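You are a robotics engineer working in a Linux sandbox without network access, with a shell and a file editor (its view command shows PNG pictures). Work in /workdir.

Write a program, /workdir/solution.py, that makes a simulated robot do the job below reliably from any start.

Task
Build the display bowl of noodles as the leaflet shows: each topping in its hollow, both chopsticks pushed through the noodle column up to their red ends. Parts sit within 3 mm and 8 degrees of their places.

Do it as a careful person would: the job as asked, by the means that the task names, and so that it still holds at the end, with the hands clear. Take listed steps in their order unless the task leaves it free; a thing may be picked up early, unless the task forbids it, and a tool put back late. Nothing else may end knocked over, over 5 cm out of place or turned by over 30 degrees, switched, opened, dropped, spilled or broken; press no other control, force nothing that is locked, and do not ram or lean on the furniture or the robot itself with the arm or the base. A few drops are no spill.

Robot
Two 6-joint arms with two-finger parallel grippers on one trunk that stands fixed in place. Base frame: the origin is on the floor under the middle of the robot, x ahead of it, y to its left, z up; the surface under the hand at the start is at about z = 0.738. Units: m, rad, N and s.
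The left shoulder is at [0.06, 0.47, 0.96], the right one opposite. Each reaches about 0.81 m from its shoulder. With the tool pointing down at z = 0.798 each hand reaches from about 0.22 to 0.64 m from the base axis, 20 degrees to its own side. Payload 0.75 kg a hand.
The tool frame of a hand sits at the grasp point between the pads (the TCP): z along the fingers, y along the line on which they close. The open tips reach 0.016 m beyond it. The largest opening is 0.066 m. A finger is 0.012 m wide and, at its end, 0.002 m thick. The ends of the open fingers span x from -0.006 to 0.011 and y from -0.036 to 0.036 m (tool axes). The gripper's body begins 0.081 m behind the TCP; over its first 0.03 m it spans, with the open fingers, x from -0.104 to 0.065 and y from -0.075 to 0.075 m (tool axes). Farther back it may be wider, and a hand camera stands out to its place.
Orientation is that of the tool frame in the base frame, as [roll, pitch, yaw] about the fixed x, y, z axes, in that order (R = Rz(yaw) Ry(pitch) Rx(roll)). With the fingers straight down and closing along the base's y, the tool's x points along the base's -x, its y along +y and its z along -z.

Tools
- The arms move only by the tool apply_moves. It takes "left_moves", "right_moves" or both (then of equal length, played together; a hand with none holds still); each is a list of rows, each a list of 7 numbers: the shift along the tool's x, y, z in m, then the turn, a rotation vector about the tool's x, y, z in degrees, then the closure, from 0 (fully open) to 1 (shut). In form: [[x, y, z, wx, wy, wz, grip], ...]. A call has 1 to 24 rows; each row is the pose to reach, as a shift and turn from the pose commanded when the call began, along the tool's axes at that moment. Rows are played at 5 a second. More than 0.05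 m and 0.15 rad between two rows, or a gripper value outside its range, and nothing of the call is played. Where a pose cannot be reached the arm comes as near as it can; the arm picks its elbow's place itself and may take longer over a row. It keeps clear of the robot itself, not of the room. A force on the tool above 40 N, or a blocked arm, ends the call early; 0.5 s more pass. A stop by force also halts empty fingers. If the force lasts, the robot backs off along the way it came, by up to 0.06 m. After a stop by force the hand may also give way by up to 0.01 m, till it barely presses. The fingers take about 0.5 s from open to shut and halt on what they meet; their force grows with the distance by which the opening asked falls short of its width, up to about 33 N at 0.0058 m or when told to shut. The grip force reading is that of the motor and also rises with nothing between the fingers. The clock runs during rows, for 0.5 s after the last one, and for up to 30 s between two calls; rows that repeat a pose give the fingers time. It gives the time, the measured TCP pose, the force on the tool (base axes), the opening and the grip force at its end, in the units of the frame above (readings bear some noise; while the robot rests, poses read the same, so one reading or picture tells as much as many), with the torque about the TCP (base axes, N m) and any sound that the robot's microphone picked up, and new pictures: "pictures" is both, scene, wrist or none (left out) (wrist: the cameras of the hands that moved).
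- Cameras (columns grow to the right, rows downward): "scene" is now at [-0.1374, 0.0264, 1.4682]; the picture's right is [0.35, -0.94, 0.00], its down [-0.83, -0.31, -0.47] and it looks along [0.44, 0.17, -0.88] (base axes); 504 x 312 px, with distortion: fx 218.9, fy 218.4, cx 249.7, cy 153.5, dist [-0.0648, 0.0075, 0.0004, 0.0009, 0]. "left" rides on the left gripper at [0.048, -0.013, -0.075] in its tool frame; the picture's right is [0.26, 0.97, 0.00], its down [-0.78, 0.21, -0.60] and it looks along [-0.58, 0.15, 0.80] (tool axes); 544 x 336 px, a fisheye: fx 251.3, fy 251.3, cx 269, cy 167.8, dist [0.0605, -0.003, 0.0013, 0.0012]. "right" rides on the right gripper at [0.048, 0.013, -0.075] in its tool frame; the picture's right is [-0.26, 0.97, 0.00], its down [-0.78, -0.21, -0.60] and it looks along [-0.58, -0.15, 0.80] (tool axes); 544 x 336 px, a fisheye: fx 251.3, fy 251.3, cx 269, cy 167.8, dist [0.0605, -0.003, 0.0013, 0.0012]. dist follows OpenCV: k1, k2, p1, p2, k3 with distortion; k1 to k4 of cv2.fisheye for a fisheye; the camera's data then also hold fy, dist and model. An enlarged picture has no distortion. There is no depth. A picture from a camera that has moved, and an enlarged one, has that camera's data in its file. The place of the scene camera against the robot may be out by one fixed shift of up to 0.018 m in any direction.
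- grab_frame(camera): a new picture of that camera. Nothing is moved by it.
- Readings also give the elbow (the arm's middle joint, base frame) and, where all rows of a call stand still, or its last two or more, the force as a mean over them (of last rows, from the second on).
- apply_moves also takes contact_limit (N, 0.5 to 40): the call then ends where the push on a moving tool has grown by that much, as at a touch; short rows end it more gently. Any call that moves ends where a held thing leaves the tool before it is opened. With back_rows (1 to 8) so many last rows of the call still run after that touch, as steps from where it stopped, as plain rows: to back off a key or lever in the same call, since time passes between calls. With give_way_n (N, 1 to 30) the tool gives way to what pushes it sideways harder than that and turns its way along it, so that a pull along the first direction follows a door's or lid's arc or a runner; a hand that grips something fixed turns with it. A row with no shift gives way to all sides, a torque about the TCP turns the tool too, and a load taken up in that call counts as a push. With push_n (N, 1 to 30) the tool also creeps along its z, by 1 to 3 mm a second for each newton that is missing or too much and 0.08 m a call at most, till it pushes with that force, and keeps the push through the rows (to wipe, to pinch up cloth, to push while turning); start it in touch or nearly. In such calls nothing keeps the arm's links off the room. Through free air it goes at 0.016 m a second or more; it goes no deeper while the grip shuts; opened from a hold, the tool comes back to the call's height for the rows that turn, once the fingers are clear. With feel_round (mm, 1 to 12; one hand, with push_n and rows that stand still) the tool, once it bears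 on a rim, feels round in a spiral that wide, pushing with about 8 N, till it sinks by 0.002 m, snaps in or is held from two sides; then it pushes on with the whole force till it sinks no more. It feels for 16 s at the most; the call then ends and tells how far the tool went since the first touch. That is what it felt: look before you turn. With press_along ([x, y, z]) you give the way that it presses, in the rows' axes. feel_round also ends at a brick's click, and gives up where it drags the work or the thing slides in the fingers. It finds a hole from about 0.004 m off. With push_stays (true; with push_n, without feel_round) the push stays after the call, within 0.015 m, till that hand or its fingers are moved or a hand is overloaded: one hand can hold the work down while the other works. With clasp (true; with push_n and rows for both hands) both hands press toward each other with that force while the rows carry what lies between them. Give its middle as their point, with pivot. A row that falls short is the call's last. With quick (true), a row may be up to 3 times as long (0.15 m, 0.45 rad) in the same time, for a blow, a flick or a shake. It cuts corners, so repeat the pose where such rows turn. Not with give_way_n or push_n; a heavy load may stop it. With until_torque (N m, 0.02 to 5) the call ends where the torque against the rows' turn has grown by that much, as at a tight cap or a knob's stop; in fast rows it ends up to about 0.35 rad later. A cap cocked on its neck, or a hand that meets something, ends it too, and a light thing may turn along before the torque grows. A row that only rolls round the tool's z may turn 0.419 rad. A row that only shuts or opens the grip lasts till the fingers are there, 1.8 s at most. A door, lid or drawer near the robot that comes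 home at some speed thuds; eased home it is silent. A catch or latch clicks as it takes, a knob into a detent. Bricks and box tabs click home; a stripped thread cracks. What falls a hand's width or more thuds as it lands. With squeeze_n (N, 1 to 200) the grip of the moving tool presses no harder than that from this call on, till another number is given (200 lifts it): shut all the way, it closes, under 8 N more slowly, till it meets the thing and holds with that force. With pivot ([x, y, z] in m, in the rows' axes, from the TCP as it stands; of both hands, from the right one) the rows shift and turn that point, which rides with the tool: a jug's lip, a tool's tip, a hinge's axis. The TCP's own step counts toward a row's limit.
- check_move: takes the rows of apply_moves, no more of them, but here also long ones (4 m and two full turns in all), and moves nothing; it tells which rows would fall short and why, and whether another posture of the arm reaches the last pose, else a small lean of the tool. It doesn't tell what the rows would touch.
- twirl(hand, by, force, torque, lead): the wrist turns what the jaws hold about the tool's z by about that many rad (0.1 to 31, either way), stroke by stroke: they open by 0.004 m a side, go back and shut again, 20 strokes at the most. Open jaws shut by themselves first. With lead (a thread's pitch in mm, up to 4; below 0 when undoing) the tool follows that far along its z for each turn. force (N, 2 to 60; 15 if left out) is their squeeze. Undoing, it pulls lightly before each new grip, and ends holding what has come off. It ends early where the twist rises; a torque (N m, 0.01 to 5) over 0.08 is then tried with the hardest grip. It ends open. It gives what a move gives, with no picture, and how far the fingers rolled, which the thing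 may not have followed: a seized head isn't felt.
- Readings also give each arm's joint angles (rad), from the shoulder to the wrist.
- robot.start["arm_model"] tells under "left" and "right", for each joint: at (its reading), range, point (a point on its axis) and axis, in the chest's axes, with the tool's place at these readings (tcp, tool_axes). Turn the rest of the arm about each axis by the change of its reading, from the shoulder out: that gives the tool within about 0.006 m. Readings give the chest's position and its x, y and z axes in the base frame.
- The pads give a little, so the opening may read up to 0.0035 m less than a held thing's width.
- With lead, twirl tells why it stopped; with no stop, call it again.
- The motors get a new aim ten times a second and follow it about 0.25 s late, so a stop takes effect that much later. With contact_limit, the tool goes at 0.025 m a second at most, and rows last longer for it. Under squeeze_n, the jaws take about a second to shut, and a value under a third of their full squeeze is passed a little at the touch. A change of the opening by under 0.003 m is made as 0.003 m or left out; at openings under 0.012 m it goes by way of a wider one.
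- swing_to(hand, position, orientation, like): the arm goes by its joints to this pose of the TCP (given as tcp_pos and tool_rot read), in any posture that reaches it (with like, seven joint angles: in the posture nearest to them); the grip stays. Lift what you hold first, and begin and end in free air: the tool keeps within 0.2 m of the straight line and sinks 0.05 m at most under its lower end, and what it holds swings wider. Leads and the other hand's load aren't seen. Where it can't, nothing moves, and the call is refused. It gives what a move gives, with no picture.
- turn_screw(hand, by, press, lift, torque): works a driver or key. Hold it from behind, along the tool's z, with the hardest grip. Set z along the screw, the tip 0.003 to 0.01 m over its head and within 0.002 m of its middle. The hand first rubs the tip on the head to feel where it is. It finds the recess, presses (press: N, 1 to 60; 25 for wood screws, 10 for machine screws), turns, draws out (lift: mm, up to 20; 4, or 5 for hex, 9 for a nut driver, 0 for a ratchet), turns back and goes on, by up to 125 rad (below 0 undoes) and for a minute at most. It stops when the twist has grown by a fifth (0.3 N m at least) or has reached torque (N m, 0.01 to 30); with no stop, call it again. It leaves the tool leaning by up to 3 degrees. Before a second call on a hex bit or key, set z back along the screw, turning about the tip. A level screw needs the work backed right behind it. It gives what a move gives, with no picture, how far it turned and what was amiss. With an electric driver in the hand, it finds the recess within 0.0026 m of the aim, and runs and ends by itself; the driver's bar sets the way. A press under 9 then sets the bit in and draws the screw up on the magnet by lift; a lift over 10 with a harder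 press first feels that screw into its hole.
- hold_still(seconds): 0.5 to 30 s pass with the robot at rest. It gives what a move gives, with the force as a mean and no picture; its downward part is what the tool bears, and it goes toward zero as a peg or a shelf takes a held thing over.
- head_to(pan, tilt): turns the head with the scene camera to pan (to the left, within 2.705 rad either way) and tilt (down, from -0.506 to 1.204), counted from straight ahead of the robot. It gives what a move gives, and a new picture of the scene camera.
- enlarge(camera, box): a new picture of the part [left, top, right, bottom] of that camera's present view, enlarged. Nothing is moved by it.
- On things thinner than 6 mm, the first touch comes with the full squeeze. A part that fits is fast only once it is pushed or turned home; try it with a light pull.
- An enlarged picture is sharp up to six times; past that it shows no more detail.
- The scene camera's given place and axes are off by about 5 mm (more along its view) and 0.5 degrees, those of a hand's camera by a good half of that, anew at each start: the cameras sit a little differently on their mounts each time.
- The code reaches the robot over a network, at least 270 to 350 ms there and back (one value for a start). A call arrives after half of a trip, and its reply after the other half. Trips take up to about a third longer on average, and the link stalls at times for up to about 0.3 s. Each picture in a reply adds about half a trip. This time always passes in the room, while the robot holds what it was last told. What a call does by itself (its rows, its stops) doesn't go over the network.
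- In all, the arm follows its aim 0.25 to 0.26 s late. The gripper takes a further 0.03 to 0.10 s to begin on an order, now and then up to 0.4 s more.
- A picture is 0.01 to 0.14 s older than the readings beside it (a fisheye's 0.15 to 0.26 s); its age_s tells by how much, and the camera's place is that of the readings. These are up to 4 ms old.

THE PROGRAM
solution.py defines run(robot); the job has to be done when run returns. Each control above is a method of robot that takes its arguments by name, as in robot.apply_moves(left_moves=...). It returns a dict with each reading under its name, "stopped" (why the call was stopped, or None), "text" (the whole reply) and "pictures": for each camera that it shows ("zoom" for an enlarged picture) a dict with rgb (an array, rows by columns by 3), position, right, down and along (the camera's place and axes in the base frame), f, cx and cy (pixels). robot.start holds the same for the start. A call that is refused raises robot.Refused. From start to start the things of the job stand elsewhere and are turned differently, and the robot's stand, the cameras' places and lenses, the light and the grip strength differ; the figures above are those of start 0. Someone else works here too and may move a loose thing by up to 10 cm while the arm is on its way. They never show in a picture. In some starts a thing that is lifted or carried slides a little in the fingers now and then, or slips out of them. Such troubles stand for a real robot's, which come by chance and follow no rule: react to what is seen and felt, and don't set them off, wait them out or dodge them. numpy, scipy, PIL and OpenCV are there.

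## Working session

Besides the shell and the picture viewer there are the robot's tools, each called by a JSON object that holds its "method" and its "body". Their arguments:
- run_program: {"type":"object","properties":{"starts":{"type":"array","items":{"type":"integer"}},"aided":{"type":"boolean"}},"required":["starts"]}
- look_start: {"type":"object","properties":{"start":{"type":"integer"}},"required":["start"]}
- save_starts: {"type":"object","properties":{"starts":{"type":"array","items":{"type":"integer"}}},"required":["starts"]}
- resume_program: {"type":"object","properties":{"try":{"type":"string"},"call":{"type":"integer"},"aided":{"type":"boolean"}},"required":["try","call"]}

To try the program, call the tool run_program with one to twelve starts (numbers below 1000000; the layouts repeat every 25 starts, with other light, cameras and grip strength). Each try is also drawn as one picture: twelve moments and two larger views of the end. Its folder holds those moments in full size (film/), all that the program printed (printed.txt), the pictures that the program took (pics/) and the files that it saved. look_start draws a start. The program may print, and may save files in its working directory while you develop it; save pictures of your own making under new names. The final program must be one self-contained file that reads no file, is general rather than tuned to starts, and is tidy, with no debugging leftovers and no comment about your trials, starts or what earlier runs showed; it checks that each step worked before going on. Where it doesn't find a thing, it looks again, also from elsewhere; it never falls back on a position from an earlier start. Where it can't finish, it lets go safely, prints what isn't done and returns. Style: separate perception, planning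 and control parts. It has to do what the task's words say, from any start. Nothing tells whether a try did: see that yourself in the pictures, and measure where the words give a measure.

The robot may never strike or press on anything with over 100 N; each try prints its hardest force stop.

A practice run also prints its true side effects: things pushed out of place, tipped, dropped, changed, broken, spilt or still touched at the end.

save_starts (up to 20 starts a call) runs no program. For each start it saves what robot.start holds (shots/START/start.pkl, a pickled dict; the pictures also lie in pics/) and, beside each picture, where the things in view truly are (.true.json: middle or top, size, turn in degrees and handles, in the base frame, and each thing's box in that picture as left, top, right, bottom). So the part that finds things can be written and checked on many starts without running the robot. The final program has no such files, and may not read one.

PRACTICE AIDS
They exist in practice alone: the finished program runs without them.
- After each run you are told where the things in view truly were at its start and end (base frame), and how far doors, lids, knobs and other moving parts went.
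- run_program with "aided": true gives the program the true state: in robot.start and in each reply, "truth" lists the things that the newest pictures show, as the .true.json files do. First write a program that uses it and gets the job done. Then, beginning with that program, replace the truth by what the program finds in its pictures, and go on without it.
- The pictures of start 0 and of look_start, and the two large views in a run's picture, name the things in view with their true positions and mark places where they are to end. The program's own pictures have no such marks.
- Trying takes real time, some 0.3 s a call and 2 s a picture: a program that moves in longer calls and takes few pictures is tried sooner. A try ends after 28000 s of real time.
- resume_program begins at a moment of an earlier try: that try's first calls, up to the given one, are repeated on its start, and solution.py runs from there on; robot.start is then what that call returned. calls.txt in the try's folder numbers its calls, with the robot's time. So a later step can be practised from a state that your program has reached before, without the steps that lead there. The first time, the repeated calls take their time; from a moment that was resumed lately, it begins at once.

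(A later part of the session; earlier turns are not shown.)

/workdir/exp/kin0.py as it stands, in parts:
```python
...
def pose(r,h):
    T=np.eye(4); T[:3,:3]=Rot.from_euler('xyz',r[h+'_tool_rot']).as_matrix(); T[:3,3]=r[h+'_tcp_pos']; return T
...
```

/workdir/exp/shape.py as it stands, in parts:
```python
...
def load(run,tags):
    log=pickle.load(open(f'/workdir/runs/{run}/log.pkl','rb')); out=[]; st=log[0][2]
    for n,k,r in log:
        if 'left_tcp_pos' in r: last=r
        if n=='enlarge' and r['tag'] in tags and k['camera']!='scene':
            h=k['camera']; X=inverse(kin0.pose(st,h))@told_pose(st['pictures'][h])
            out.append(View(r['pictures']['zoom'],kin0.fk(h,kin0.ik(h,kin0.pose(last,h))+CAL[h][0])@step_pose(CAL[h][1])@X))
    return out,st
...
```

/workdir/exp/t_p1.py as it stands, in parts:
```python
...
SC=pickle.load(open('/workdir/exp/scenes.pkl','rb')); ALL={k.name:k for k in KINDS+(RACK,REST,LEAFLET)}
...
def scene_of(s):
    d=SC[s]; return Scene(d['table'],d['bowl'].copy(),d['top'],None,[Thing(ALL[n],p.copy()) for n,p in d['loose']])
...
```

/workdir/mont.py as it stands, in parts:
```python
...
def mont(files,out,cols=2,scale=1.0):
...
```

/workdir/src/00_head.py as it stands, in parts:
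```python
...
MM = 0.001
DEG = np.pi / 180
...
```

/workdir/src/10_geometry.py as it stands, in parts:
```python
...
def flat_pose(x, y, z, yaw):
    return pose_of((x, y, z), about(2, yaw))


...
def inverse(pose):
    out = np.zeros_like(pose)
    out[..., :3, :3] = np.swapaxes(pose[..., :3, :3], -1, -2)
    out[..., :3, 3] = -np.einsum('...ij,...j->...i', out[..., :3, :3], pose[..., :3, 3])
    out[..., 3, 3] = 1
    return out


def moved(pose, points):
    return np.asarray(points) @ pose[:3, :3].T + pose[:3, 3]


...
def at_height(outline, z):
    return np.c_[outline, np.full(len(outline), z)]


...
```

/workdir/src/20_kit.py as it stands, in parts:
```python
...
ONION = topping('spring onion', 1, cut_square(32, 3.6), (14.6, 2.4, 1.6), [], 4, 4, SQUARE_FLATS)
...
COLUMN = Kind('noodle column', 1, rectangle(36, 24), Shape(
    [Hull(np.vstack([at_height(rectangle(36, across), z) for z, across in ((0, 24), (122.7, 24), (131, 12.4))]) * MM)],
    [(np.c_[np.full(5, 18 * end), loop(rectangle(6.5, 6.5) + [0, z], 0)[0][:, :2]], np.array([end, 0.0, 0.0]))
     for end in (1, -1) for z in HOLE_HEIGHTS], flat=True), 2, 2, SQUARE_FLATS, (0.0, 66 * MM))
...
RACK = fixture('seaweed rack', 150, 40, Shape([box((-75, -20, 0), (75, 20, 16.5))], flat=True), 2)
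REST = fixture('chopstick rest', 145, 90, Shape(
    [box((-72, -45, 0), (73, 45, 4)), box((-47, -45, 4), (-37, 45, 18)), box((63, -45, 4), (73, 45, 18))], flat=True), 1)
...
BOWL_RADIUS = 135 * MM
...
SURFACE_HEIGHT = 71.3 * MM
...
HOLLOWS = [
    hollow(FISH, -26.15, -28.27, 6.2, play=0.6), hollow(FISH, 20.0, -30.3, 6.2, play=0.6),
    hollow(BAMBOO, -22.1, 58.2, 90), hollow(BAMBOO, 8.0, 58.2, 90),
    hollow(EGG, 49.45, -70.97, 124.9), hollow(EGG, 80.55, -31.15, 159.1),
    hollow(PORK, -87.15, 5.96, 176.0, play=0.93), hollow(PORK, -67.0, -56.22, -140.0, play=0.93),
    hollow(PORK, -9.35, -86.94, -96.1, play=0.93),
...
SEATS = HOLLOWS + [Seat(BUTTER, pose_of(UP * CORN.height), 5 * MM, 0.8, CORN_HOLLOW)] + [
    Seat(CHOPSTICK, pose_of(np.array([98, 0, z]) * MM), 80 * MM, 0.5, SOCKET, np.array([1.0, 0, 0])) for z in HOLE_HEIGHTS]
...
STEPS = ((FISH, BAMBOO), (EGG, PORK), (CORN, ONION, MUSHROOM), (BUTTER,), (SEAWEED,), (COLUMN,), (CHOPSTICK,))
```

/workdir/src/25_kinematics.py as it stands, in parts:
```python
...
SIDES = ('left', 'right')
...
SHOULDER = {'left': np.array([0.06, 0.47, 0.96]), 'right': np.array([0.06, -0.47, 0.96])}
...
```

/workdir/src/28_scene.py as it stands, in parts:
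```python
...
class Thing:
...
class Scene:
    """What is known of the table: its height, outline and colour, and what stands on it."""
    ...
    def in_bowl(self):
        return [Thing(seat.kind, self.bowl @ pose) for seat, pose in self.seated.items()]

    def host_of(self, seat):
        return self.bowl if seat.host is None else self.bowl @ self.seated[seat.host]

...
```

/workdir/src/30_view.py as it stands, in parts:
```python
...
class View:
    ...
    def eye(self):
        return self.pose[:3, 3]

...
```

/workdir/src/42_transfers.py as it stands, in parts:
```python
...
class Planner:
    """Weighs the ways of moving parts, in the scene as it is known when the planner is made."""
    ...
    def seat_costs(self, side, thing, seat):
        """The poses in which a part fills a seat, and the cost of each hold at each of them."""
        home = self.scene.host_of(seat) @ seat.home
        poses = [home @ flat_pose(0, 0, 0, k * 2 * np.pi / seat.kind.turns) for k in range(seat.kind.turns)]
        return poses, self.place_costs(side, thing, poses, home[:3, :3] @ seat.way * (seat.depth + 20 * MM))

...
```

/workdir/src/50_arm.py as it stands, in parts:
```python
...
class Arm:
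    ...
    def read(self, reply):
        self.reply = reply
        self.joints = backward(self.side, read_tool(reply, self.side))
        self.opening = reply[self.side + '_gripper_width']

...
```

```bash
cd /workdir && cat exp/dev.py exp/x1.py exp/x3.py exp/t_p1.py exp/lib.py exp/devlib.py build_exp.sh mont.py
```

```text
import pickle, time, traceback, os
np.set_printoptions(precision=2, suppress=True, linewidth=170)
U6 = np.r_[[1e3] * 3, [1 / DEG] * 3]
ALL = {k.name: k for k in KINDS + (RACK, REST, LEAFLET)}


class Rec:
    def __init__(s, robot):
        s.r = robot; s.start = robot.start; s.Refused = robot.Refused; s.log = []; s.n = 0; s.t = 0; s.truth = robot.start.get('truth', [])
    def __getattr__(s, n):
        def f(**k):
            s.n += 1; r = getattr(s.r, n)(**k); s.t = r.get('time', s.t)
            if r.get('truth'): s.truth = r['truth']
            s.log.append((s.n, n, k, {a: b for a, b in r.items() if a not in ('pictures', 'truth')})); return r
        return f
    def save(s): pickle.dump(s.log, open('log.pkl', 'wb'))


class Pk(pickle.Pickler):
    def persistent_id(s, o):
        if isinstance(o, Kind): return ('kind', o.name)
        if isinstance(o, Seat): return ('seat', SEATS.index(o))
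        if isinstance(o, Rec): return ('robot', 0)
        if isinstance(o, type) and o.__module__ == Kind.__module__: return ('class', o.__name__)


def dump(o, path):
    with open(path, 'wb') as f: Pk(f).dump(o)


def undump(path, robot=None):
    class Un(pickle.Unpickler):
        def persistent_load(s, p): return {'kind': lambda: ALL[p[1]], 'seat': lambda: SEATS[p[1]], 'robot': lambda: robot, 'class': lambda: globals()[p[1]]}[p[0]]()
    return Un(open(path, 'rb')).load()


REC = [None]
def snap(job, *more):
    dump((REC[0].n, job, more), f'snap{REC[0].n}.pkl'); print(f'-- snap {REC[0].n} t={REC[0].t}')


def drawn(view, items, name):
    im = np.ascontiguousarray(view.rgb[..., ::-1]).clip(0, 255).astype(np.uint8)
    for shape, pose in items:
        for p in view.project(moved(pose, shown_points(view, shape, pose, 200 if shape is not BOWL else 600)[0])):
            cv2.circle(im, (int(round(p[0])), int(round(p[1]))), 1, (255, 255, 0), -1)
    cv2.imwrite(f'v{REC[0].n:04d}_{name}.jpg', im)


def spy(cls, name, after):
    old = getattr(cls, name)
    def new(self, *a, **k):
        r = old(self, *a, **k); after(r, self, *a, **k); return r
    setattr(cls, name, new)


def _light(view):
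    v = View.__new__(View); v.__dict__.update(view.__dict__); v._smooth = {}; v._edges = {}; return v


def _standing(r, eye, view, thing, scene, reach):
    print(f'   [{REC[0].n}] standing {thing.kind.name} {r.support:.2f}', step_between(thing.pose, r.pose) * U6); drawn(view, [(thing.kind.shape, r.pose)], 'stand')
    dump((_light(view), thing, scene, reach), f'd{REC[0].n:04d}_stand.pkl')
def _held(r, eye, view, kind, pose, reach):
    print(f'   [{REC[0].n}] held {r.support:.2f}', step_between(pose, r.pose) * U6, 'sd', np.sqrt(np.diag(r.spread)) * U6); drawn(view, [(kind.shape, r.pose)], 'held')
    dump((_light(view), kind, pose, reach, eye.arm.tool), f'd{REC[0].n:04d}_held.pkl')
def _bowl(r, eye, view, noodles, scene, reach, held=()):
    print(f'   [{REC[0].n}] bowl', r and (r.support, step_between(scene.bowl, r.pose) * U6)); drawn(view, [(BOWL, r.pose if r else scene.bowl)], 'bowl')
    dump((_light(view), scene, reach, held), f'd{REC[0].n:04d}_bowl.pkl')
spy(HandEye, 'find_standing', _standing); spy(HandEye, 'find_held', _held); spy(HandEye, 'find_bowl', _bowl)
spy(HandEye, 'find_fingers', lambda r, eye: print('   fingers', r, eye.arm.model.mount[:3, 3] * 1e3))


def run(robot):
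    REC[0] = r = Rec(robot)
    try: experiment(r)
    except Exception: traceback.print_exc(file=__import__('sys').stdout)
    finally: r.save()
def _settle(r, arm, goal, point, *a, **k): print('      settle', r, REC[0].n, (moved(arm.tool, point) - moved(goal, point)) * 1e3, turn_vector(arm.tool @ inverse(goal)) / DEG)
spy(Arm, 'settle', _settle)
spy(Arm, 'follow', lambda r, arm, *a, **k: print('        follow', (arm.joints - arm.wish) * 1e3, arm.ways))
def look_both(job, side, reach):
    arm, eye, sc = job.arms[side], job.eyes[side], job.scene; kind = job.held.kind
    pose = arm.tool @ job.held.pose
    view = eye.look(np.vstack([bounds(kind.shape, pose, 5 * MM), np.r_[pose[:2, 3], sc.bowl[2, 3]] + at_height(ring(50 * MM), 0)]))
    fit = eye.find_held(view, kind, pose, reach); job.held.pose = inverse(arm.tool) @ fit.pose
    b = eye.find_bowl(view, job.head.noodles, sc, 3 * reach, [Thing(kind, fit.pose)])
    return view, b.pose
def experiment(robot):
    job = Job(robot); job.head.survey(job.scene); sc = job.scene
    print('missing', [k.name for k in KINDS if sc.missing(k)]); dump(job.head.noodles, 'noodles.pkl'); snap(job)
    for side in SIDES: job.calibrate(side)
    print(job.calibration.values); snap(job)
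    for step in STEPS[:3]:
        for _ in range(2):
            P = Planner(sc, job.models); seats = [x for x in SEATS if x.kind in step and x not in sc.seated]
            c = [t for th in sc.loose if th.kind in step for t in P.direct(th, [x for x in seats if x.kind is th.kind])[:1]]
            if not c: break
            t = min(c, key=lambda t: t.cost); print(t.thing.kind.name, t.side, t.cost); t = job.pick(t); arm = job.arms[t.side]; print('width', arm.opening)
            rel = inverse(sc.bowl) @ t.goal
            job.travel(t.side, shifted(t.goal, UP * 25 * MM) @ inverse(job.held.pose))
            view, b = look_both(job, t.side, 4 * MM); b = job.sight(t.side, view, b, sc.bowl, BOWL_ERROR)
            foot = job.held.pose[:3, 3]; at = lambda z: b @ rel @ pose_of(UP * (t.seat.depth + z)) @ inverse(job.held.pose)
            arm.line([at(4 * MM)], 0.3); arm.settle(at(4 * MM), foot, 0.4 * MM, 1.5 * MM); snap(job, t, b)
            view, b = look_both(job, t.side, 1.5 * MM); err = lambda: step_between(b @ rel, arm.tool @ job.held.pose) * U6
            print('seen', err()); arm.settle(at(4 * MM), foot, 0.4 * MM, 2 * MM); print('before', err(), arm.reply[t.side + '_force'])
            arm.line([at(-5 * MM)], 0.1, False); print('down', err(), arm.reply[t.side + '_force'])
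            arm.line([at(-9 * MM)], 0.1, False); print('down', err(), arm.reply[t.side + '_force'])
            if err()[2] > 2:
                r = robot.apply_moves(**{t.side + '_moves': [[0, 0, 0, 0, 0, 0, 1]] * 2}, push_n=8, feel_round=4, press_along=list(-arm.tool[2, :3]), pictures='none')
                arm.read(r); print('feel', err(), r['stopped'], [k for k in r if not k.startswith(('left', 'right', 'chest', 'head'))], r['time']); arm.aim = arm.joints - lag(t.side, arm.joints, np.zeros(6))
            arm.open_to(release_opening(t.hold.width)); arm.line([shifted(arm.tool, UP * 35 * MM)])
            th = Thing(t.thing.kind, b @ rel); job.held = None
            view = job.eyes[t.side].look(th.pose[:3, 3] + at_height(ring(50 * MM), 0)); f = job.eyes[t.side].find_standing(view, th, sc, 4 * MM)
            print([(x['name'], x['centre'], x['tilt']) for x in robot.truth if length(np.array(x['centre'][:2]) - th.pose[:2, 3]) < 0.03])
            sc.seated[t.seat] = rel
    for side in SIDES: job.park(side)
def experiment(robot):
    n, job, (t, b) = undump('/workdir/runs/012_start17/snap128.pkl', robot); sc = job.scene; h = 'left'; arm = job.arms[h]; eye = job.eyes[h]
    P = arm.tool @ job.held.pose; foot = job.held.pose[:3, 3]; c = moved(b, [-7e-3, 45e-3, 0]); P = flat_pose(*c, yaw_of(P))
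    d = c - SHOULDER[h]; R = about(2, np.arctan2(d[1], d[0])); at = lambda *v: shifted(P, R @ v * MM) @ inverse(job.held.pose)
    job.travel(h, at(0, 0, 20)); print(length(d[:2]), arm.joints)
    def show(v, pic=False):
        s = ''
        if pic:
            pose = arm.tool @ job.held.pose; view = eye.look(c + at_height(ring(65 * MM), 0)); f = eye.find_held(view, PORK, pose, 1.5 * MM); g = eye.find_bowl(view, job.head.noodles, sc, 6 * MM, [Thing(PORK, f.pose)])
            s = (moved(b @ inverse(g.pose), f.pose[:3, 3]) - c) @ R * 1e3
        print(np.array(v, float), (moved(arm.tool, foot) - c) @ R * 1e3, np.array(arm.reply[h + '_force']) @ R, s)
    for z in (-2, -5):
        arm.line([at(0, 0, 4)], 0.3); arm.settle(at(0, 0, 4), foot, 1 * MM); show((0, 0, 4), 1)
        arm.line([at(0, 0, z)], 0.1, False); show((0, 0, z), 1)
        for v in [(0, y, z) for y in (3, 6, 9, 12, 6, 0, -6, -12, 0)] + [(x, 0, z) for x in (3, 6, 9, 3, -3, -9)]:
            arm.line([at(*v)], 0.1, False); show(v, abs(v[1]) == 12 or abs(v[0]) == 9)
exec(open('/workdir/exp/lib.py').read()); import time
SC=pickle.load(open('/workdir/exp/scenes.pkl','rb')); ALL={k.name:k for k in KINDS+(RACK,REST,LEAFLET)}
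log=pickle.load(open('/workdir/runs/010_start0/log.pkl','rb')); st=log[0][2]
models={h:ArmModel(h,inverse(read_tool(st,h))@told_pose(st['pictures'][h])) for h in SIDES}
def scene_of(s):
    d=SC[s]; return Scene(d['table'],d['bowl'].copy(),d['top'],None,[Thing(ALL[n],p.copy()) for n,p in d['loose']])
def pitch(t): return round(np.arcsin(t.hold.tool[2,0])/DEG)
if __name__=='__main__':
  for s in map(int,sys.argv[1:]):
    sc=scene_of(s)
    for step in STEPS:
        while True:
            t0=time.time(); P=Planner(sc,models); seats=[x for x in SEATS if x.kind in step and x not in sc.seated and (x.host is None or x.host in sc.seated)]
            c=[t for th in sc.loose if th.kind in step for t in P.direct(th,[x for x in seats if x.kind is th.kind])[:1]]
            if not c:
                print('  left',[th.kind.name for th in sc.loose if th.kind in step]); break
            t=min(c,key=lambda t:t.cost); print(s,t.thing.kind.name,t.side,t.thing.pose[:2,3],SEATS.index(t.seat),pitch(t),round(t.cost,1),round(time.time()-t0,1))
            sc.loose.remove(t.thing); sc.seated[t.seat]=inverse(sc.bowl)@sc.host_of(t.seat)@t.seat.home
import sys,pickle,glob; sys.path.insert(0,'/workdir'); sys.path.insert(0,'/workdir/exp')
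for f in sorted(glob.glob('/workdir/src/*.py')): exec(compile(open(f).read(),f,'exec'))
from mont import mont
np.set_printoptions(precision=2,suppress=True,linewidth=170)
exec(open('/workdir/exp/lib.py').read())
_s=open('/workdir/exp/dev.py').read(); exec(_s[:_s.index('def spy(')])
#!/bin/sh
cd /workdir; cat src/[0-8]*.py exp/dev.py exp/$1.py > solution.py; python3 -c "import ast;ast.parse(open('solution.py').read())"; python3 -c "exec(open('solution.py').read())"
import sys,cv2,numpy as np
def mont(files,out,cols=2,scale=1.0):
    ims=[cv2.imread(f) if isinstance(f,str) else f for f in files]
    if scale!=1: ims=[cv2.resize(i,None,fx=scale,fy=scale,interpolation=cv2.INTER_CUBIC if scale>1 else cv2.INTER_AREA) for i in ims]
    h=max(i.shape[0] for i in ims);w=max(i.shape[1] for i in ims)
    rows=-(-len(ims)//cols)
    M=np.zeros((rows*h,cols*w,3),np.uint8)
    for k,i in enumerate(ims):
        M[k//cols*h:k//cols*h+i.shape[0],k%cols*w:k%cols*w+i.shape[1]]=i
        if isinstance(files[k],str): cv2.putText(M,files[k].split('/')[-1][:-4],(k%cols*w+3,k//cols*h+12),0,0.4,(255,0,255),1)
    cv2.imwrite(out,M)
if __name__=='__main__':
    mont(sys.argv[4:],sys.argv[1],int(sys.argv[2]),float(sys.argv[3]))
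```

View /workdir/start0/pics/000_scene.png

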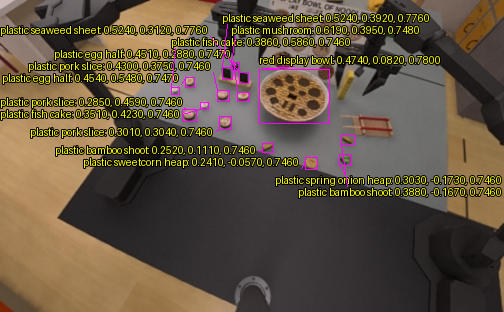

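```bash
cd /workdir && cat > exp/top.py <<'EOF'
def topview(sc, title='', extra=(), scale=330):
    im=np.full((int(.95*scale),int(1.6*scale),3),255,np.uint8)
    px=lambda p:np.round(np.stack([(0.8-np.asarray(p)[...,1])*scale,(0.95-np.asarray(p)[...,0])*scale],-1)).astype(np.int32)
    if sc.top is not None: cv2.polylines(im,[px(sc.top)],True,(150,150,150),1)
    for h in SIDES:
        for r in (.21,.5,.6): cv2.circle(im,tuple(map(int,px(SHOULDER[h]))),int(r*scale),(220,220,220),1)
    cv2.circle(im,tuple(map(int,px(sc.bowl[:3,3]))),int(BOWL_RADIUS*scale),(0,0,200),1)
    for s in HOLLOWS: cv2.polylines(im,[px(moved(sc.bowl,at_height(s.outline*MM,0)))],True,(0,120,200),1)
    for th in sc.loose+sc.in_bowl():
        for so,p in th.solids: cv2.polylines(im,[cv2.convexHull(px(moved(p,so.corners)))],True,(0,0,0),1)
        if th in sc.loose: cv2.putText(im,th.kind.name.split()[-1 if th.kind in (ONION,COLUMN,RACK,REST) else 0][:4],tuple(map(int,px(th.pose[:3,3])+[5,-4])),0,.33,(200,0,0),1)
    for pts,col in extra: cv2.polylines(im,[px(pts)],False,col,1)
    cv2.putText(im,str(title),(3,14),0,.5,(255,0,255),1)
    return im
EOF
cat > /tmp/a.py <<'EOF'
exec(open('/workdir/exp/t_p1.py').read().split("if __name__")[0]); exec(open('/workdir/exp/top.py').read())
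mont([topview(scene_of(s),s) for s in SC],'/tmp/a.png',3)
EOF
python3 /tmp/a.py
```

```text
(no output)
```

View /tmp/a.png

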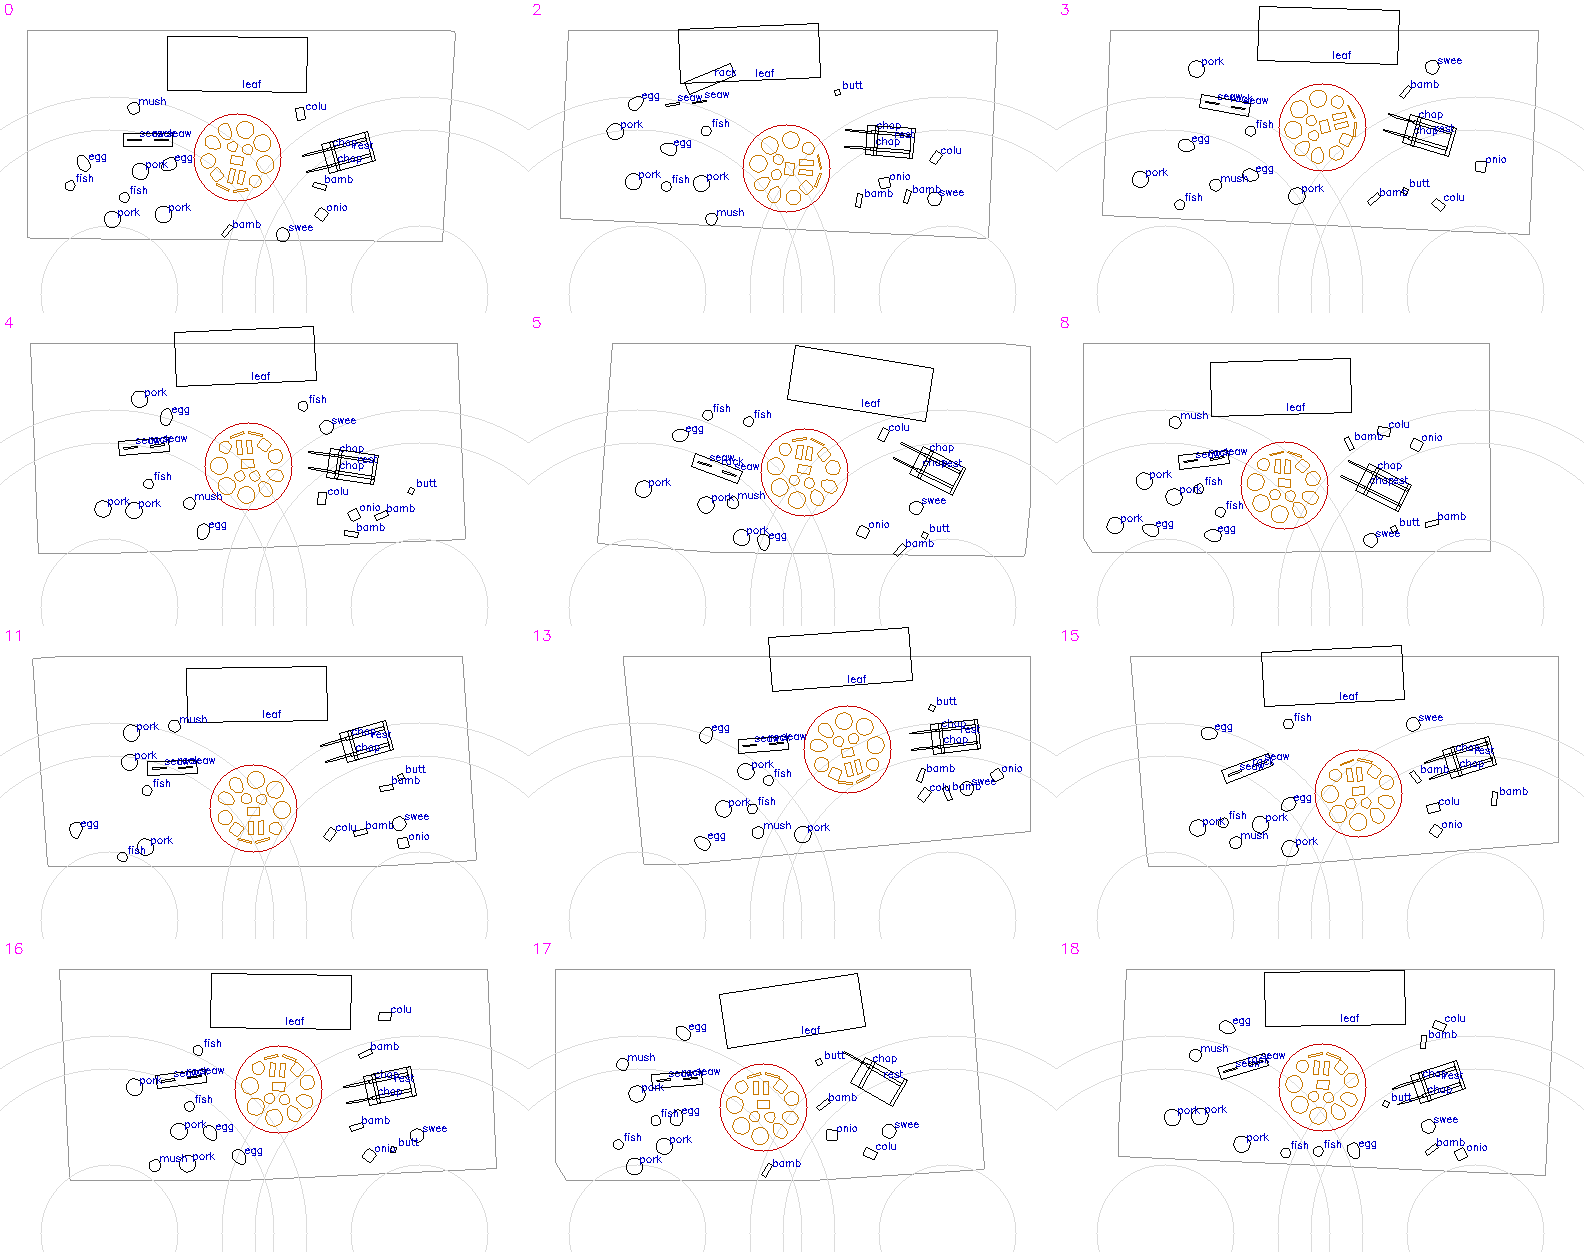

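```bash
cd /workdir && cat > /tmp/a.py <<'EOF'
exec(open('/workdir/exp/t_p1.py').read().split("if __name__")[0])
import json,collections
t=collections.Counter()
for s in range(20):
    for f in glob.glob(f'shots/{s}/pics/*.true.json'):
        d=json.load(open(f))
        for x in (d if isinstance(d,list) else d['things']):
            if x.get('tilt',0)>3: t[(x['name'],x['tilt'])]+=1
print(t)
def row(x,y,yaw):
    sc=Scene(.738,flat_pose(x,y,.738+SURFACE_HEIGHT,yaw*DEG)); out=[]
    for step in STEPS:
      for seat in [s for s in SEATS if s.kind in step]:
        P=Planner(sc,models); th=Thing(seat.kind,np.eye(4))
        out.append([P.seat_costs(h,th,seat)[1].min() for h in SIDES]); sc.seated[seat]=inverse(sc.bowl)@sc.host_of(seat)@seat.home
    return np.array(out).T
print(' '*18,' '.join(s.kind.name[:4] for step in STEPS for s in SEATS if s.kind in step))
for g in [(.33,0,-90),(.36,0,-90),(.40,0,-90),(.36,.04,-90),(.36,.08,-90),(.36,-.04,-90),(.36,.02,-60),(.36,.02,-120),(.36,.02,-150),(.36,.02,180),(.36,.02,90),(.36,.02,0)]:
    r=row(*g)
    for k in (0,1): print(f'{str(g) if not k else "":18s}',' '.join(f'{v:4.1f}' for v in r[k]))
EOF
time python3 /tmp/a.py; grep -n "rim\|def \|tool_pose" exp/e4.py | head -30; grep -n "rim" exp/e3.py | head
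```

```text
Counter()
                   fish fish bamb bamb egg  egg  pork pork pork swee spri mush butt seaw seaw nood chop chop
(0.33, 0, -90)      0.0  0.0  0.0  0.1  0.0  0.2  0.0  0.0  0.0  0.5  1.1  0.0  0.5  0.5  0.1  0.0  inf  3.4
                    0.0  0.0  0.1  0.0  0.0  0.0  0.3  0.1  0.0  0.0  0.0  0.4  0.0  0.1  inf  0.0  0.0  0.0
(0.36, 0, -90)      0.0  0.0  0.1  0.1  0.0  0.9  0.0  0.0  0.0  0.6  1.1  0.0  0.4  0.9  0.1  0.1  inf  3.4
                    0.0  0.0  0.3  0.1  0.0  0.0  0.3  0.1  0.0  0.0  0.0  0.6  0.0  0.1  inf  0.1  0.0  0.0
(0.4, 0, -90)       0.0  0.1  0.1  0.5  0.5  1.9  0.0  0.0  0.0  1.2  1.8  0.0  0.6  3.8  0.3  0.1  inf  inf
                    0.1  0.0  0.4  0.3  0.0  0.0  0.6  0.1  0.0  0.0  0.3  1.1  0.0  0.3  inf  0.1  0.0  0.0
(0.36, 0.04, -90)   0.0  0.0  0.0  0.0  0.0  0.1  0.0  0.0  0.0  0.3  1.0  0.0  0.2  0.3  0.0  0.0  inf  1.2
                    0.1  0.0  0.6  0.3  0.0  0.0  0.6  0.3  0.0  0.0  0.3  1.2  0.0  0.3  inf  0.2  0.0  0.0
(0.36, 0.08, -90)   0.0  0.0  0.0  0.0  0.0  0.0  0.0  0.0  0.0  0.1  0.1  0.0  0.1  0.1  0.0  0.0  1.0  0.3
                    0.3  0.1  1.2  0.6  0.0  0.0  2.4  1.0  0.2  0.0  0.5  3.2  0.0  0.6  inf  0.3  0.1  0.1
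(0.36, -0.04, -90)  0.0  0.1  0.2  0.5  1.8  2.9  0.0  0.0  0.0  1.4  1.8  0.1  0.7  2.6  0.3  0.2  inf  inf
                    0.0  0.0  0.1  0.0  0.0  0.0  0.1  0.0  0.0  0.0  0.0  0.3  0.0  0.0  0.9  0.0  0.0  0.0
(0.36, 0.02, -60)   0.0  0.0  0.0  0.0  0.1  1.1  0.0  0.0  0.0  0.3  0.2  0.0  0.5  0.1  0.0  0.0  inf  3.3
                    0.0  0.0  0.3  0.4  0.0  0.0  0.3  0.0  0.0  0.0  0.2  1.1  0.0  1.1  inf  0.1  0.0  0.1
(0.36, 0.02, -120)  0.0  0.0  0.1  0.1  0.0  0.0  0.0  0.0  0.0  0.1  1.4  0.1  0.3  inf  0.6  0.0  inf  1.2
                    0.1  0.0  0.3  0.1  0.0  0.0  0.6  0.4  0.1  0.0  0.0  0.6  0.0  0.0  0.6  0.3  0.0  0.0
(0.36, 0.02, -150)  0.0  0.0  0.3  0.3  0.0  0.0  0.0  0.0  0.0  0.0  0.4  0.2  0.0  inf  inf  0.0  0.1  0.1
                    0.2  0.1  0.0  0.0  0.1  0.0  0.5  0.5  0.5  0.0  0.0  0.3  0.0  0.0  0.0  0.1  0.0  0.0
(0.36, 0.02, 180)   0.0  0.0  0.1  0.1  0.0  0.0  0.1  0.0  0.0  0.0  0.0  0.4  0.0  0.3  inf  0.0  0.5  0.5
                    0.2  0.1  0.0  0.0  0.6  0.0  0.3  1.2  1.1  0.0  0.0  0.0  0.0  0.0  0.0  0.1  0.5  0.5
(0.36, 0.02, 90)    0.1  0.0  0.0  0.0  0.0  0.0  0.3  0.2  0.1  0.0  0.0  0.0  0.0  0.0  0.0  0.0  0.0  0.0
                    0.0  0.1  0.0  0.0  0.6  2.1  0.0  0.0  0.4  0.5  0.1  0.0  0.6  0.0  0.0  0.1  inf  3.4
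(0.36, 0.02, 0)     0.0  0.1  0.0  0.0  0.8  0.7  0.0  0.0  0.4  0.1  0.0  0.0  0.1  0.0  0.0  0.0  1.8  1.2
                    0.0  0.0  0.3  0.4  0.0  0.8  0.0  0.0  0.0  0.6  1.9  0.1  0.6  inf  1.0  0.1  inf  inf
2:def cmd(h,T):
5:def go(robot):
11:    def view(h,P,tag,az,tilt,roll,d,w=45,off=0.015,also=()):
real	0m12.184s
user	0m9.702s
sys	0m2.572s
```

```bash
cd /workdir && sed -n 18,60p exp/e4.py; echo ------; cat exp/e5.py | head -50; python3 -c "
import json;d=json.load(open('shots/3/pics/000_scene.true.json'));print(str(d)[:900])"; cat exp/t_s8.py
```

```text
        r=robot.hold_still(seconds=0.5); Tt=fk(h,ik(h,pose(r,h))+OFF[h])@X[h]
        p=dict(robot.start['pictures'][h]); p.update(position=Tt[:3,3],right=Tt[:3,0],down=Tt[:3,1],along=Tt[:3,2])
        r=zoom(robot,h,p,P,w,w)
        for t in r['truth']:
            if ('col' in t['name'] or 'chop' in t['name']): print(t)
        for Q,w in also: zoom(robot,h,p,Q,w,w)

    robot.tag='grip'
    p=robot.head_to(pan=-0.3,tilt=0.8)['pictures']['scene']
    P=np.array([0.24,-0.13,1.1])
    zoom(robot,'scene',p,P,100,62)
    for roll in np.radians([-160,-130,-100,-70,-40,-10,20,50,80,110,140]):
        T=tool(P,1.1,1.15,roll); T[:3,3]+=T[:3,2]*0.07
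        swing(robot,'right',cmd('right',T)); robot.hold_still(seconds=0.5); zoom(robot,'scene',p,P,100,62)
    swing(robot,'right',tool([0.25,-0.55,1.05],0,0))
    for h,i in [('left',3),('left',5),('left',6),('left',8),('right',9),('right',11),('right',13),('right',10)]:
        P=np.array(tr[i]['centre']); d=P-SH[h]; az=np.arctan2(d[1],d[0]); far=np.hypot(*d[:2])>0.42
        if i in (3,6): view(h,P,'side',az+(0.8 if i==3 else 0.9),0.75,0,0.1,45,0.03)
        elif i==8: view(h,P,'side',az-0.4,0.8,0,0.12,45,0.03)
        elif i in (10,11): view(h,P,'side',az-1.1,0.7,0,0.11,45,0.03)
        else: view(h,P,'side',az,0.75,0,0.1,45,0.03)
        robot.apply_moves(**{h+'_moves':[[-0.025*k,0,-0.035*k,0,0,0,0] for k in (1,2,3)]},pictures='none')
    swing(robot,'right',tool([0.25,-0.55,1.05],0,0))
    swing(robot,'left',tool([0.55,0.1,1.0],-0.4,0.3,0)); robot.tag='leaf'; robot.hold_still(seconds=0.5); robot.grab_frame(camera='left')
    for u,v in ((200,130),(290,130),(200,200),(290,200)): robot.enlarge(camera='left',box=[u-50,v-50,u+50,v+50])
------
import pickle
OFF={'left':np.radians([0.26,-0.01,-0.12,-0.68,0.55,-3.45]),'right':np.radians([-0.59,0.15,-1.04,4.42,-0.44,-0.3])}
class A:
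    def __init__(s,robot,h):
        s.r=robot;s.h=h; T=tool_pose([0.25,-0.55*MIRROR[h],1.05],0); s.aim=backward(h,T); s.g=0
        s.rep=robot.swing_to(hand=h,position=list(T[:3,3]),orientation=list(Rotation.from_matrix(T[:3,:3]).as_euler('xyz')))
        s.X=inverse(read_tool(robot.start,h))@told_pose(robot.start['pictures'][h])
    def go(s,q,slow=1):
        n=1
        while True:
            t=np.linspace(0,1,n+1); t=t*t*(3-2*t); Q=s.aim+(q-s.aim)*t[:,None]; T=forward(s.h,Q); D=np.array([step_between(a,b) for a,b in zip(T,T[1:])])
            if length(D[:,:3]).max()<0.045/slow and length(D[:,3:]).max()<0.14/slow: break
            n+=1
        for i in range(0,n,20):
            rows=[[*d[:3],*np.degrees(d[3:]),s.g] for d in (step_between(T[i],b) for b in T[i+1:i+21])]
            s.rep=s.r.apply_moves(**{s.h+'_moves':[list(map(float,x)) for x in rows]},pictures='none'); s.rep['aim']=Q[min(i+20,n)]; s.rep['side']=s.h
            if s.rep['stopped']: print(s.rep['stopped'])
        s.aim=q
    def q(s): return backward(s.h,read_tool(s.rep,s.h))
def go(robot):
    tr=robot.start['truth']; zt=tr[0]['foot_top_z'][0]; arms={h:A(robot,h) for h in SIDES}; rng=np.random.default_rng(1)
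    if abs(tr[0]['yaw']-90)<1:
        for h,i,daz in [('left',3,(-1,0,1)),('left',5,(-1,0,1)),('left',6,(0,0.9)),('left',8,(-0.9,-1.4)),('right',9,(0,-0.8)),('right',11,(-0.6,-1.6)),('right',13,(-1,0,0.8)),('right',10,(-0.9,-1.6))]:
            a=arms[h]; P=np.array(tr[i]['centre']); d=P-SHOULDER[h]; robot.tag='side'
            for k,da in enumerate(daz):
                T=tool_pose([0,0,0],np.arctan2(d[1],d[0])+da,0.3 if k!=1 else 0.45); T[:3,3]=P-T[:3,:3]@[-0.06,0,0.06-0.0*k]+[0,0,0.012]
                q=backward(h,T)-OFF[h]-[0,0.004,0.005,0,0,0]; u=backward(h,shifted(T,[0,0,0.1]))-OFF[h]
                if np.isnan(q).any() or np.isnan(u).any(): print('skip',i,da); continue
                a.go(u); a.go(q); Tt=forward(h,a.q()+OFF[h])@a.X
                p=dict(robot.start['pictures'][h]); p.update(position=Tt[:3,3],right=Tt[:3,0],down=Tt[:3,1],along=Tt[:3,2]); robot.hold_still(seconds=0.5)
                zoom(robot,h,p,P,48,48)['part']=i; a.go(u)
        for h in SIDES:
            a=arms[h]; a.go(backward(h,tool_pose([0.45,-0.5*MIRROR[h],0.9],0,-0.2))); robot.tag='finger'
            for g in (0,0.4,0.7,1):
                a.g=g; a.go(a.aim); robot.hold_still(seconds=0.5); robot.enlarge(camera=h,box=[150,20,390,260])['g']=g
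            a.g=0
    for h in SIDES:
        a=arms[h]; robot.tag='move'; a.go(backward(h,tool_pose([0.25,-0.55*MIRROR[h],1.05],0)))
        for k in range(9):
            while True:
                az=rng.uniform(-0.1,1.0)*MIRROR[h]; r=rng.uniform(0.25,0.72); T=tool_pose(SHOULDER[h]*[1,1,0]+r*heading(np.array(az))+[0,0,zt+rng.uniform(0.19,0.21)],az+rng.uniform(-0.7,0.7),rng.uniform(0,0.6),rng.uniform(-1.5,1.5)); q=backward(h,T)
                if (q>JOINT_LOW).all() and (q<JOINT_HIGH).all() and q[2]>0.5 and T[0,3]<0.6: break
            robot.tag='move'; a.go(q); robot.tag='lag'
            for amp,slow in ((0.05,6),(0.03,1)):
                s=rng.choice([-1,1],6); a.go(q+s*amp,slow); a.go(q+s*(amp+0.004)); a.go(q-s*amp,slow); a.go(q-s*(amp+0.002))
        robot.tag='move'; a.go(backward(h,tool_pose([0.25,-0.55*MIRROR[h],1.05],0)))
{'time_s': 0.0, 'things': [{'name': 'red display bowl', 'centre': [0.566, -0.005, 0.775], 'size': [0.27, 0.27, 0.085], 'yaw': -168.0, 'tilt': 0, 'foot_top_z': [0.733, 0.818], 'box': [239, 133, 316, 190]}, {'name': 'plastic pork slice', 'centre': [0.357, 0.069, 0.741], 'size': [0.049, 0.049, 0.016], 'yaw': 109.0, 'tilt': 0, 'foot_top_z': [0.733, 0.749], 'box': [243, 210, 258, 226]}, {'name': 'plastic pork slice', 'centre': [0.739, 0.375, 0.741], 'size': [0.049, 0.049, 0.016], 'yaw': 155.0, 'tilt': 0, 'foot_top_z': [0.733, 0.749]}, {'name': 'plastic pork slice', 'centre': [0.403, 0.542, 0.741], 'size': [0.049, 0.049, 0.016], 'yaw': 111.0, 'tilt': 0, 'foot_top_z': [0.733, 0.749], 'box': [112, 187, 127, 200]}, {'name': 'plastic egg half', 'centre': [0.419, 0.209, 0.742], 'size': [0.05, 0.036, 0.018], 'yaw': -96.0, 'tilt': 0, 'foot_top_z': [0.733, 0.751], 'box': [204, 193, 219, 204]}, {'name'
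exec(open('/workdir/exp/lib.py').read()); import collections,time
M=pickle.load(open('exp/mos.pkl','rb')); S=collections.defaultdict(list); ims=[]; SC={}
def kind_of(n): return next((k for k in KINDS if k.name.split()[0] in n),None)
for s in [int(a) for a in sys.argv[1:]] or M:
    d=M[s]; v=View(d['pic'],d['pose']); zt=d['bowl'][2,3]-SURFACE_HEIGHT; t0=time.time(); m=TableMap(v,zt,rectangle(0.3,0.7)+[0.47,d['bowl'][1,3]])
    sc=Scene(zt,d['bowl'],m.outline(m.bare),m.tone)
    f=search_edges(View(d['raw'],d['pose']),LEAFLET.shape,[flat_pose(0.78,d['bowl'][1,3],zt,a*DEG) for a in range(-20,21,4)],shift_grid(0.24,0.008,np.eye(3)[:2]),5*MM,np.r_[.02,.02,.001,.002,.002,.1]); sc.loose.append(Thing(LEAFLET,f.pose))
    F=Finder(m,sc); F.log=[]; F0=Finder(m,sc); ts=[]
    F.find(); ts.append(time.time()-t0)
    bad=[]
    for t in d['truth']:
        k=kind_of(t['name'])
        e=min([length(x.middle[:2]-t['centre'][:2]) for x in sc.loose if x.kind is k]+[1])
        if k and e>0.005: bad.append((k.name,t['centre'][:2],round(e*1e3)))
    print(s,np.round(ts,1),'missing',[k.name for k in TONES if sc.missing(k)],'bad',bad)
    print('   acc',' '.join(f'{t.kind.name[:4]+t.kind.name[-2:]}{a:.2f}' for a,t,ok in F.log if ok and a<0.55),' | rej',' '.join(f'{t.kind.name[:4]+t.kind.name[-2:]}{a:.2f}' for a,t,ok in F.log if not ok and a>0.3 and sc.missing(t.kind)))
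    for x in sc.loose[1:]: S[x.kind.name].append((F0 if x.kind not in (RACK,REST) else Finder(m,Scene(zt,d['bowl'],sc.top,sc.tone,[y for y in sc.loose if y is not x]))).look_at(x.kind,x.pose,np.zeros((1,3)))[0][0])
    im=np.ascontiguousarray(v.rgb[...,::-1]).copy()
    for x in sc.loose[1:]:
        for p in v.project(moved(x.pose,shown_points(v,x.kind.shape,x.pose,150)[0])): im[int(p[1]+.5),int(p[0]+.5)]=(255,0,255)
        cv2.putText(im,x.kind.name[:4]+x.kind.name[-2:],tuple(int(a) for a in v.project(x.middle)+[20,-10]),0,0.8,(255,0,0),2)
    ims.append(cv2.resize(im[:,100:-100],(780,290),interpolation=cv2.INTER_AREA)); SC[s]=dict(table=zt,bowl=d['bowl'],top=sc.top,loose=[(x.kind.name,x.pose) for x in sc.loose])
for k,x in S.items(): print(f'{k:15}',len(x),np.median(x,0),np.std(x,0))
mont(ims,'pics/a.png',2,1)
if len(sys.argv)==1: pickle.dump(SC,open('exp/scenes.pkl','wb'))
```

```bash
cd /workdir && tail -25 exp/e3.py; ls runs/012_start17 | head -70 | tr '\n' ' '; python3 mont.py /tmp/a.png 4 0.7 $(ls runs/012_start17/v*.jpg | sed -n '9,20p')
```

```text
    view('right',[0.47,-0.22,0.759],'chop',0.8,0,0,0.14,90,0.03)
    view('right',[0.47,-0.15,0.759],'chop',0.0,0.3,0,0.13,70,0.03)
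    view('right',[0.47,-0.27,0.759],'chop',0.0,0.6,0,0.14,70,0.03)
    swing(robot,'right',tool([0.25,-0.45,1.05],0,0))
    view('right',[0.29,-0.14,0.83],'col',1.2,0.4,0,0.13,100,0.03)
    view('right',[0.29,-0.14,0.83],'col',0.3,0.5,0,0.13,100,0.03)
    swing(robot,'right',tool([0.25,-0.55,1.05],0,0))
    view('left',[0.29,-0.14,0.83],'col',-1.3,0.5,0,0.15,80,0.03)
    view('left',[0.76,0.0,0.81],'leaf',-0.3,0.6,0,0.2,80,0.03,[([0.78,-0.1,0.86],50),([0.73,0.1,0.78],50)])
    swing(robot,'left',tool([0.25,0.55,1.05],0,0))
    robot.tag='drag'; Bp=B[:2].copy(); yaw=np.pi/2
    def stroke(h,a0,da,pull):
        nonlocal Bp,yaw
        R=0.131; e=np.array([np.cos(a0),np.sin(a0)]); icr=Bp-0.026*e
        def at(a,s,z): return tool([*(icr+(R+0.026+s)*np.array([np.cos(a),np.sin(a)])),z],a+np.pi,0,-SG[h]*np.pi/2)
        C=cmd(h,at(a0,0,0.93)); swing(robot,h,C)
        def mv(Ts,g):
            nonlocal C
            rr=[rows(C,cmd(h,T),g)[-1] for T in Ts]; C=cmd(h,Ts[-1])
            r=robot.apply_moves(**{h+'_moves':rr+rr[-1:]*2},pictures='none'); print(r['stopped'],r[h+'_tcp_pos'],r[h+'_force'],r[h+'_moment'],r[h+'_gripper_width'])
        mv([at(a0,0,z) for z in np.linspace(0.92,0.828,8)],0.6); mv([at(a0,0,0.828)],1)
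        mv([at(a0+da*t,pull*t,0.828) for t in np.linspace(0.05,1,20)],1)
        mv([at(a0+da,pull,0.828)],0.6); mv([at(a0+da,pull,z) for z in np.linspace(0.84,0.93,5)],0.6)
        t=robot.grab_frame(camera=h)['truth'][0]; print('pred',icr+(0.026+pull)*np.array([np.cos(a0+da),np.sin(a0+da)]),np.degrees(yaw+da),t['centre'],t['yaw']); Bp=np.array(t['centre'][:2]); yaw=np.radians(t['yaw'])
    stroke('left',2.6,-0.8,0); stroke('left',2.6,-0.8,0); stroke('left',2.8,0,0.07); stroke('left',2.6,-1.2,0)
calls.txt d0019_bowl.pkl d0023_bowl.pkl d0026_bowl.pkl d0028_bowl.pkl d0033_bowl.pkl d0035_bowl.pkl d0037_bowl.pkl d0039_bowl.pkl d0044_stand.pkl d0053_bowl.pkl d0053_held.pkl d0059_bowl.pkl d0059_held.pkl d0069_stand.pkl d0072_stand.pkl d0081_bowl.pkl d0081_held.pkl d0085_bowl.pkl d0085_held.pkl d0091_stand.pkl d0094_stand.pkl d0099_bowl.pkl d0099_held.pkl d0105_bowl.pkl d0105_held.pkl d0114_stand.pkl d0117_stand.pkl d0123_bowl.pkl d0123_held.pkl d0129_bowl.pkl d0129_held.pkl d0138_stand.pkl d0141_stand.pkl d0150_bowl.pkl d0150_held.pkl d0156_bowl.pkl d0156_held.pkl d0165_stand.pkl d0169_stand.pkl d0177_bowl.pkl d0177_held.pkl d0183_bowl.pkl d0183_held.pkl d0192_stand.pkl film film.png log.pkl noodles.pkl pics printed.txt snap104.pkl snap128.pkl snap15.pkl snap155.pkl snap182.pkl snap39.pkl snap58.pkl snap84.pkl solution.py v0019_bowl.jpg v0023_bowl.jpg v0026_bowl.jpg v0028_bowl.jpg v0033_bowl.jpg v0035_bowl.jpg v0037_bowl.jpg v0039_bowl.jpg v0044_stand.jpg v0053_bowl.jpg 
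```

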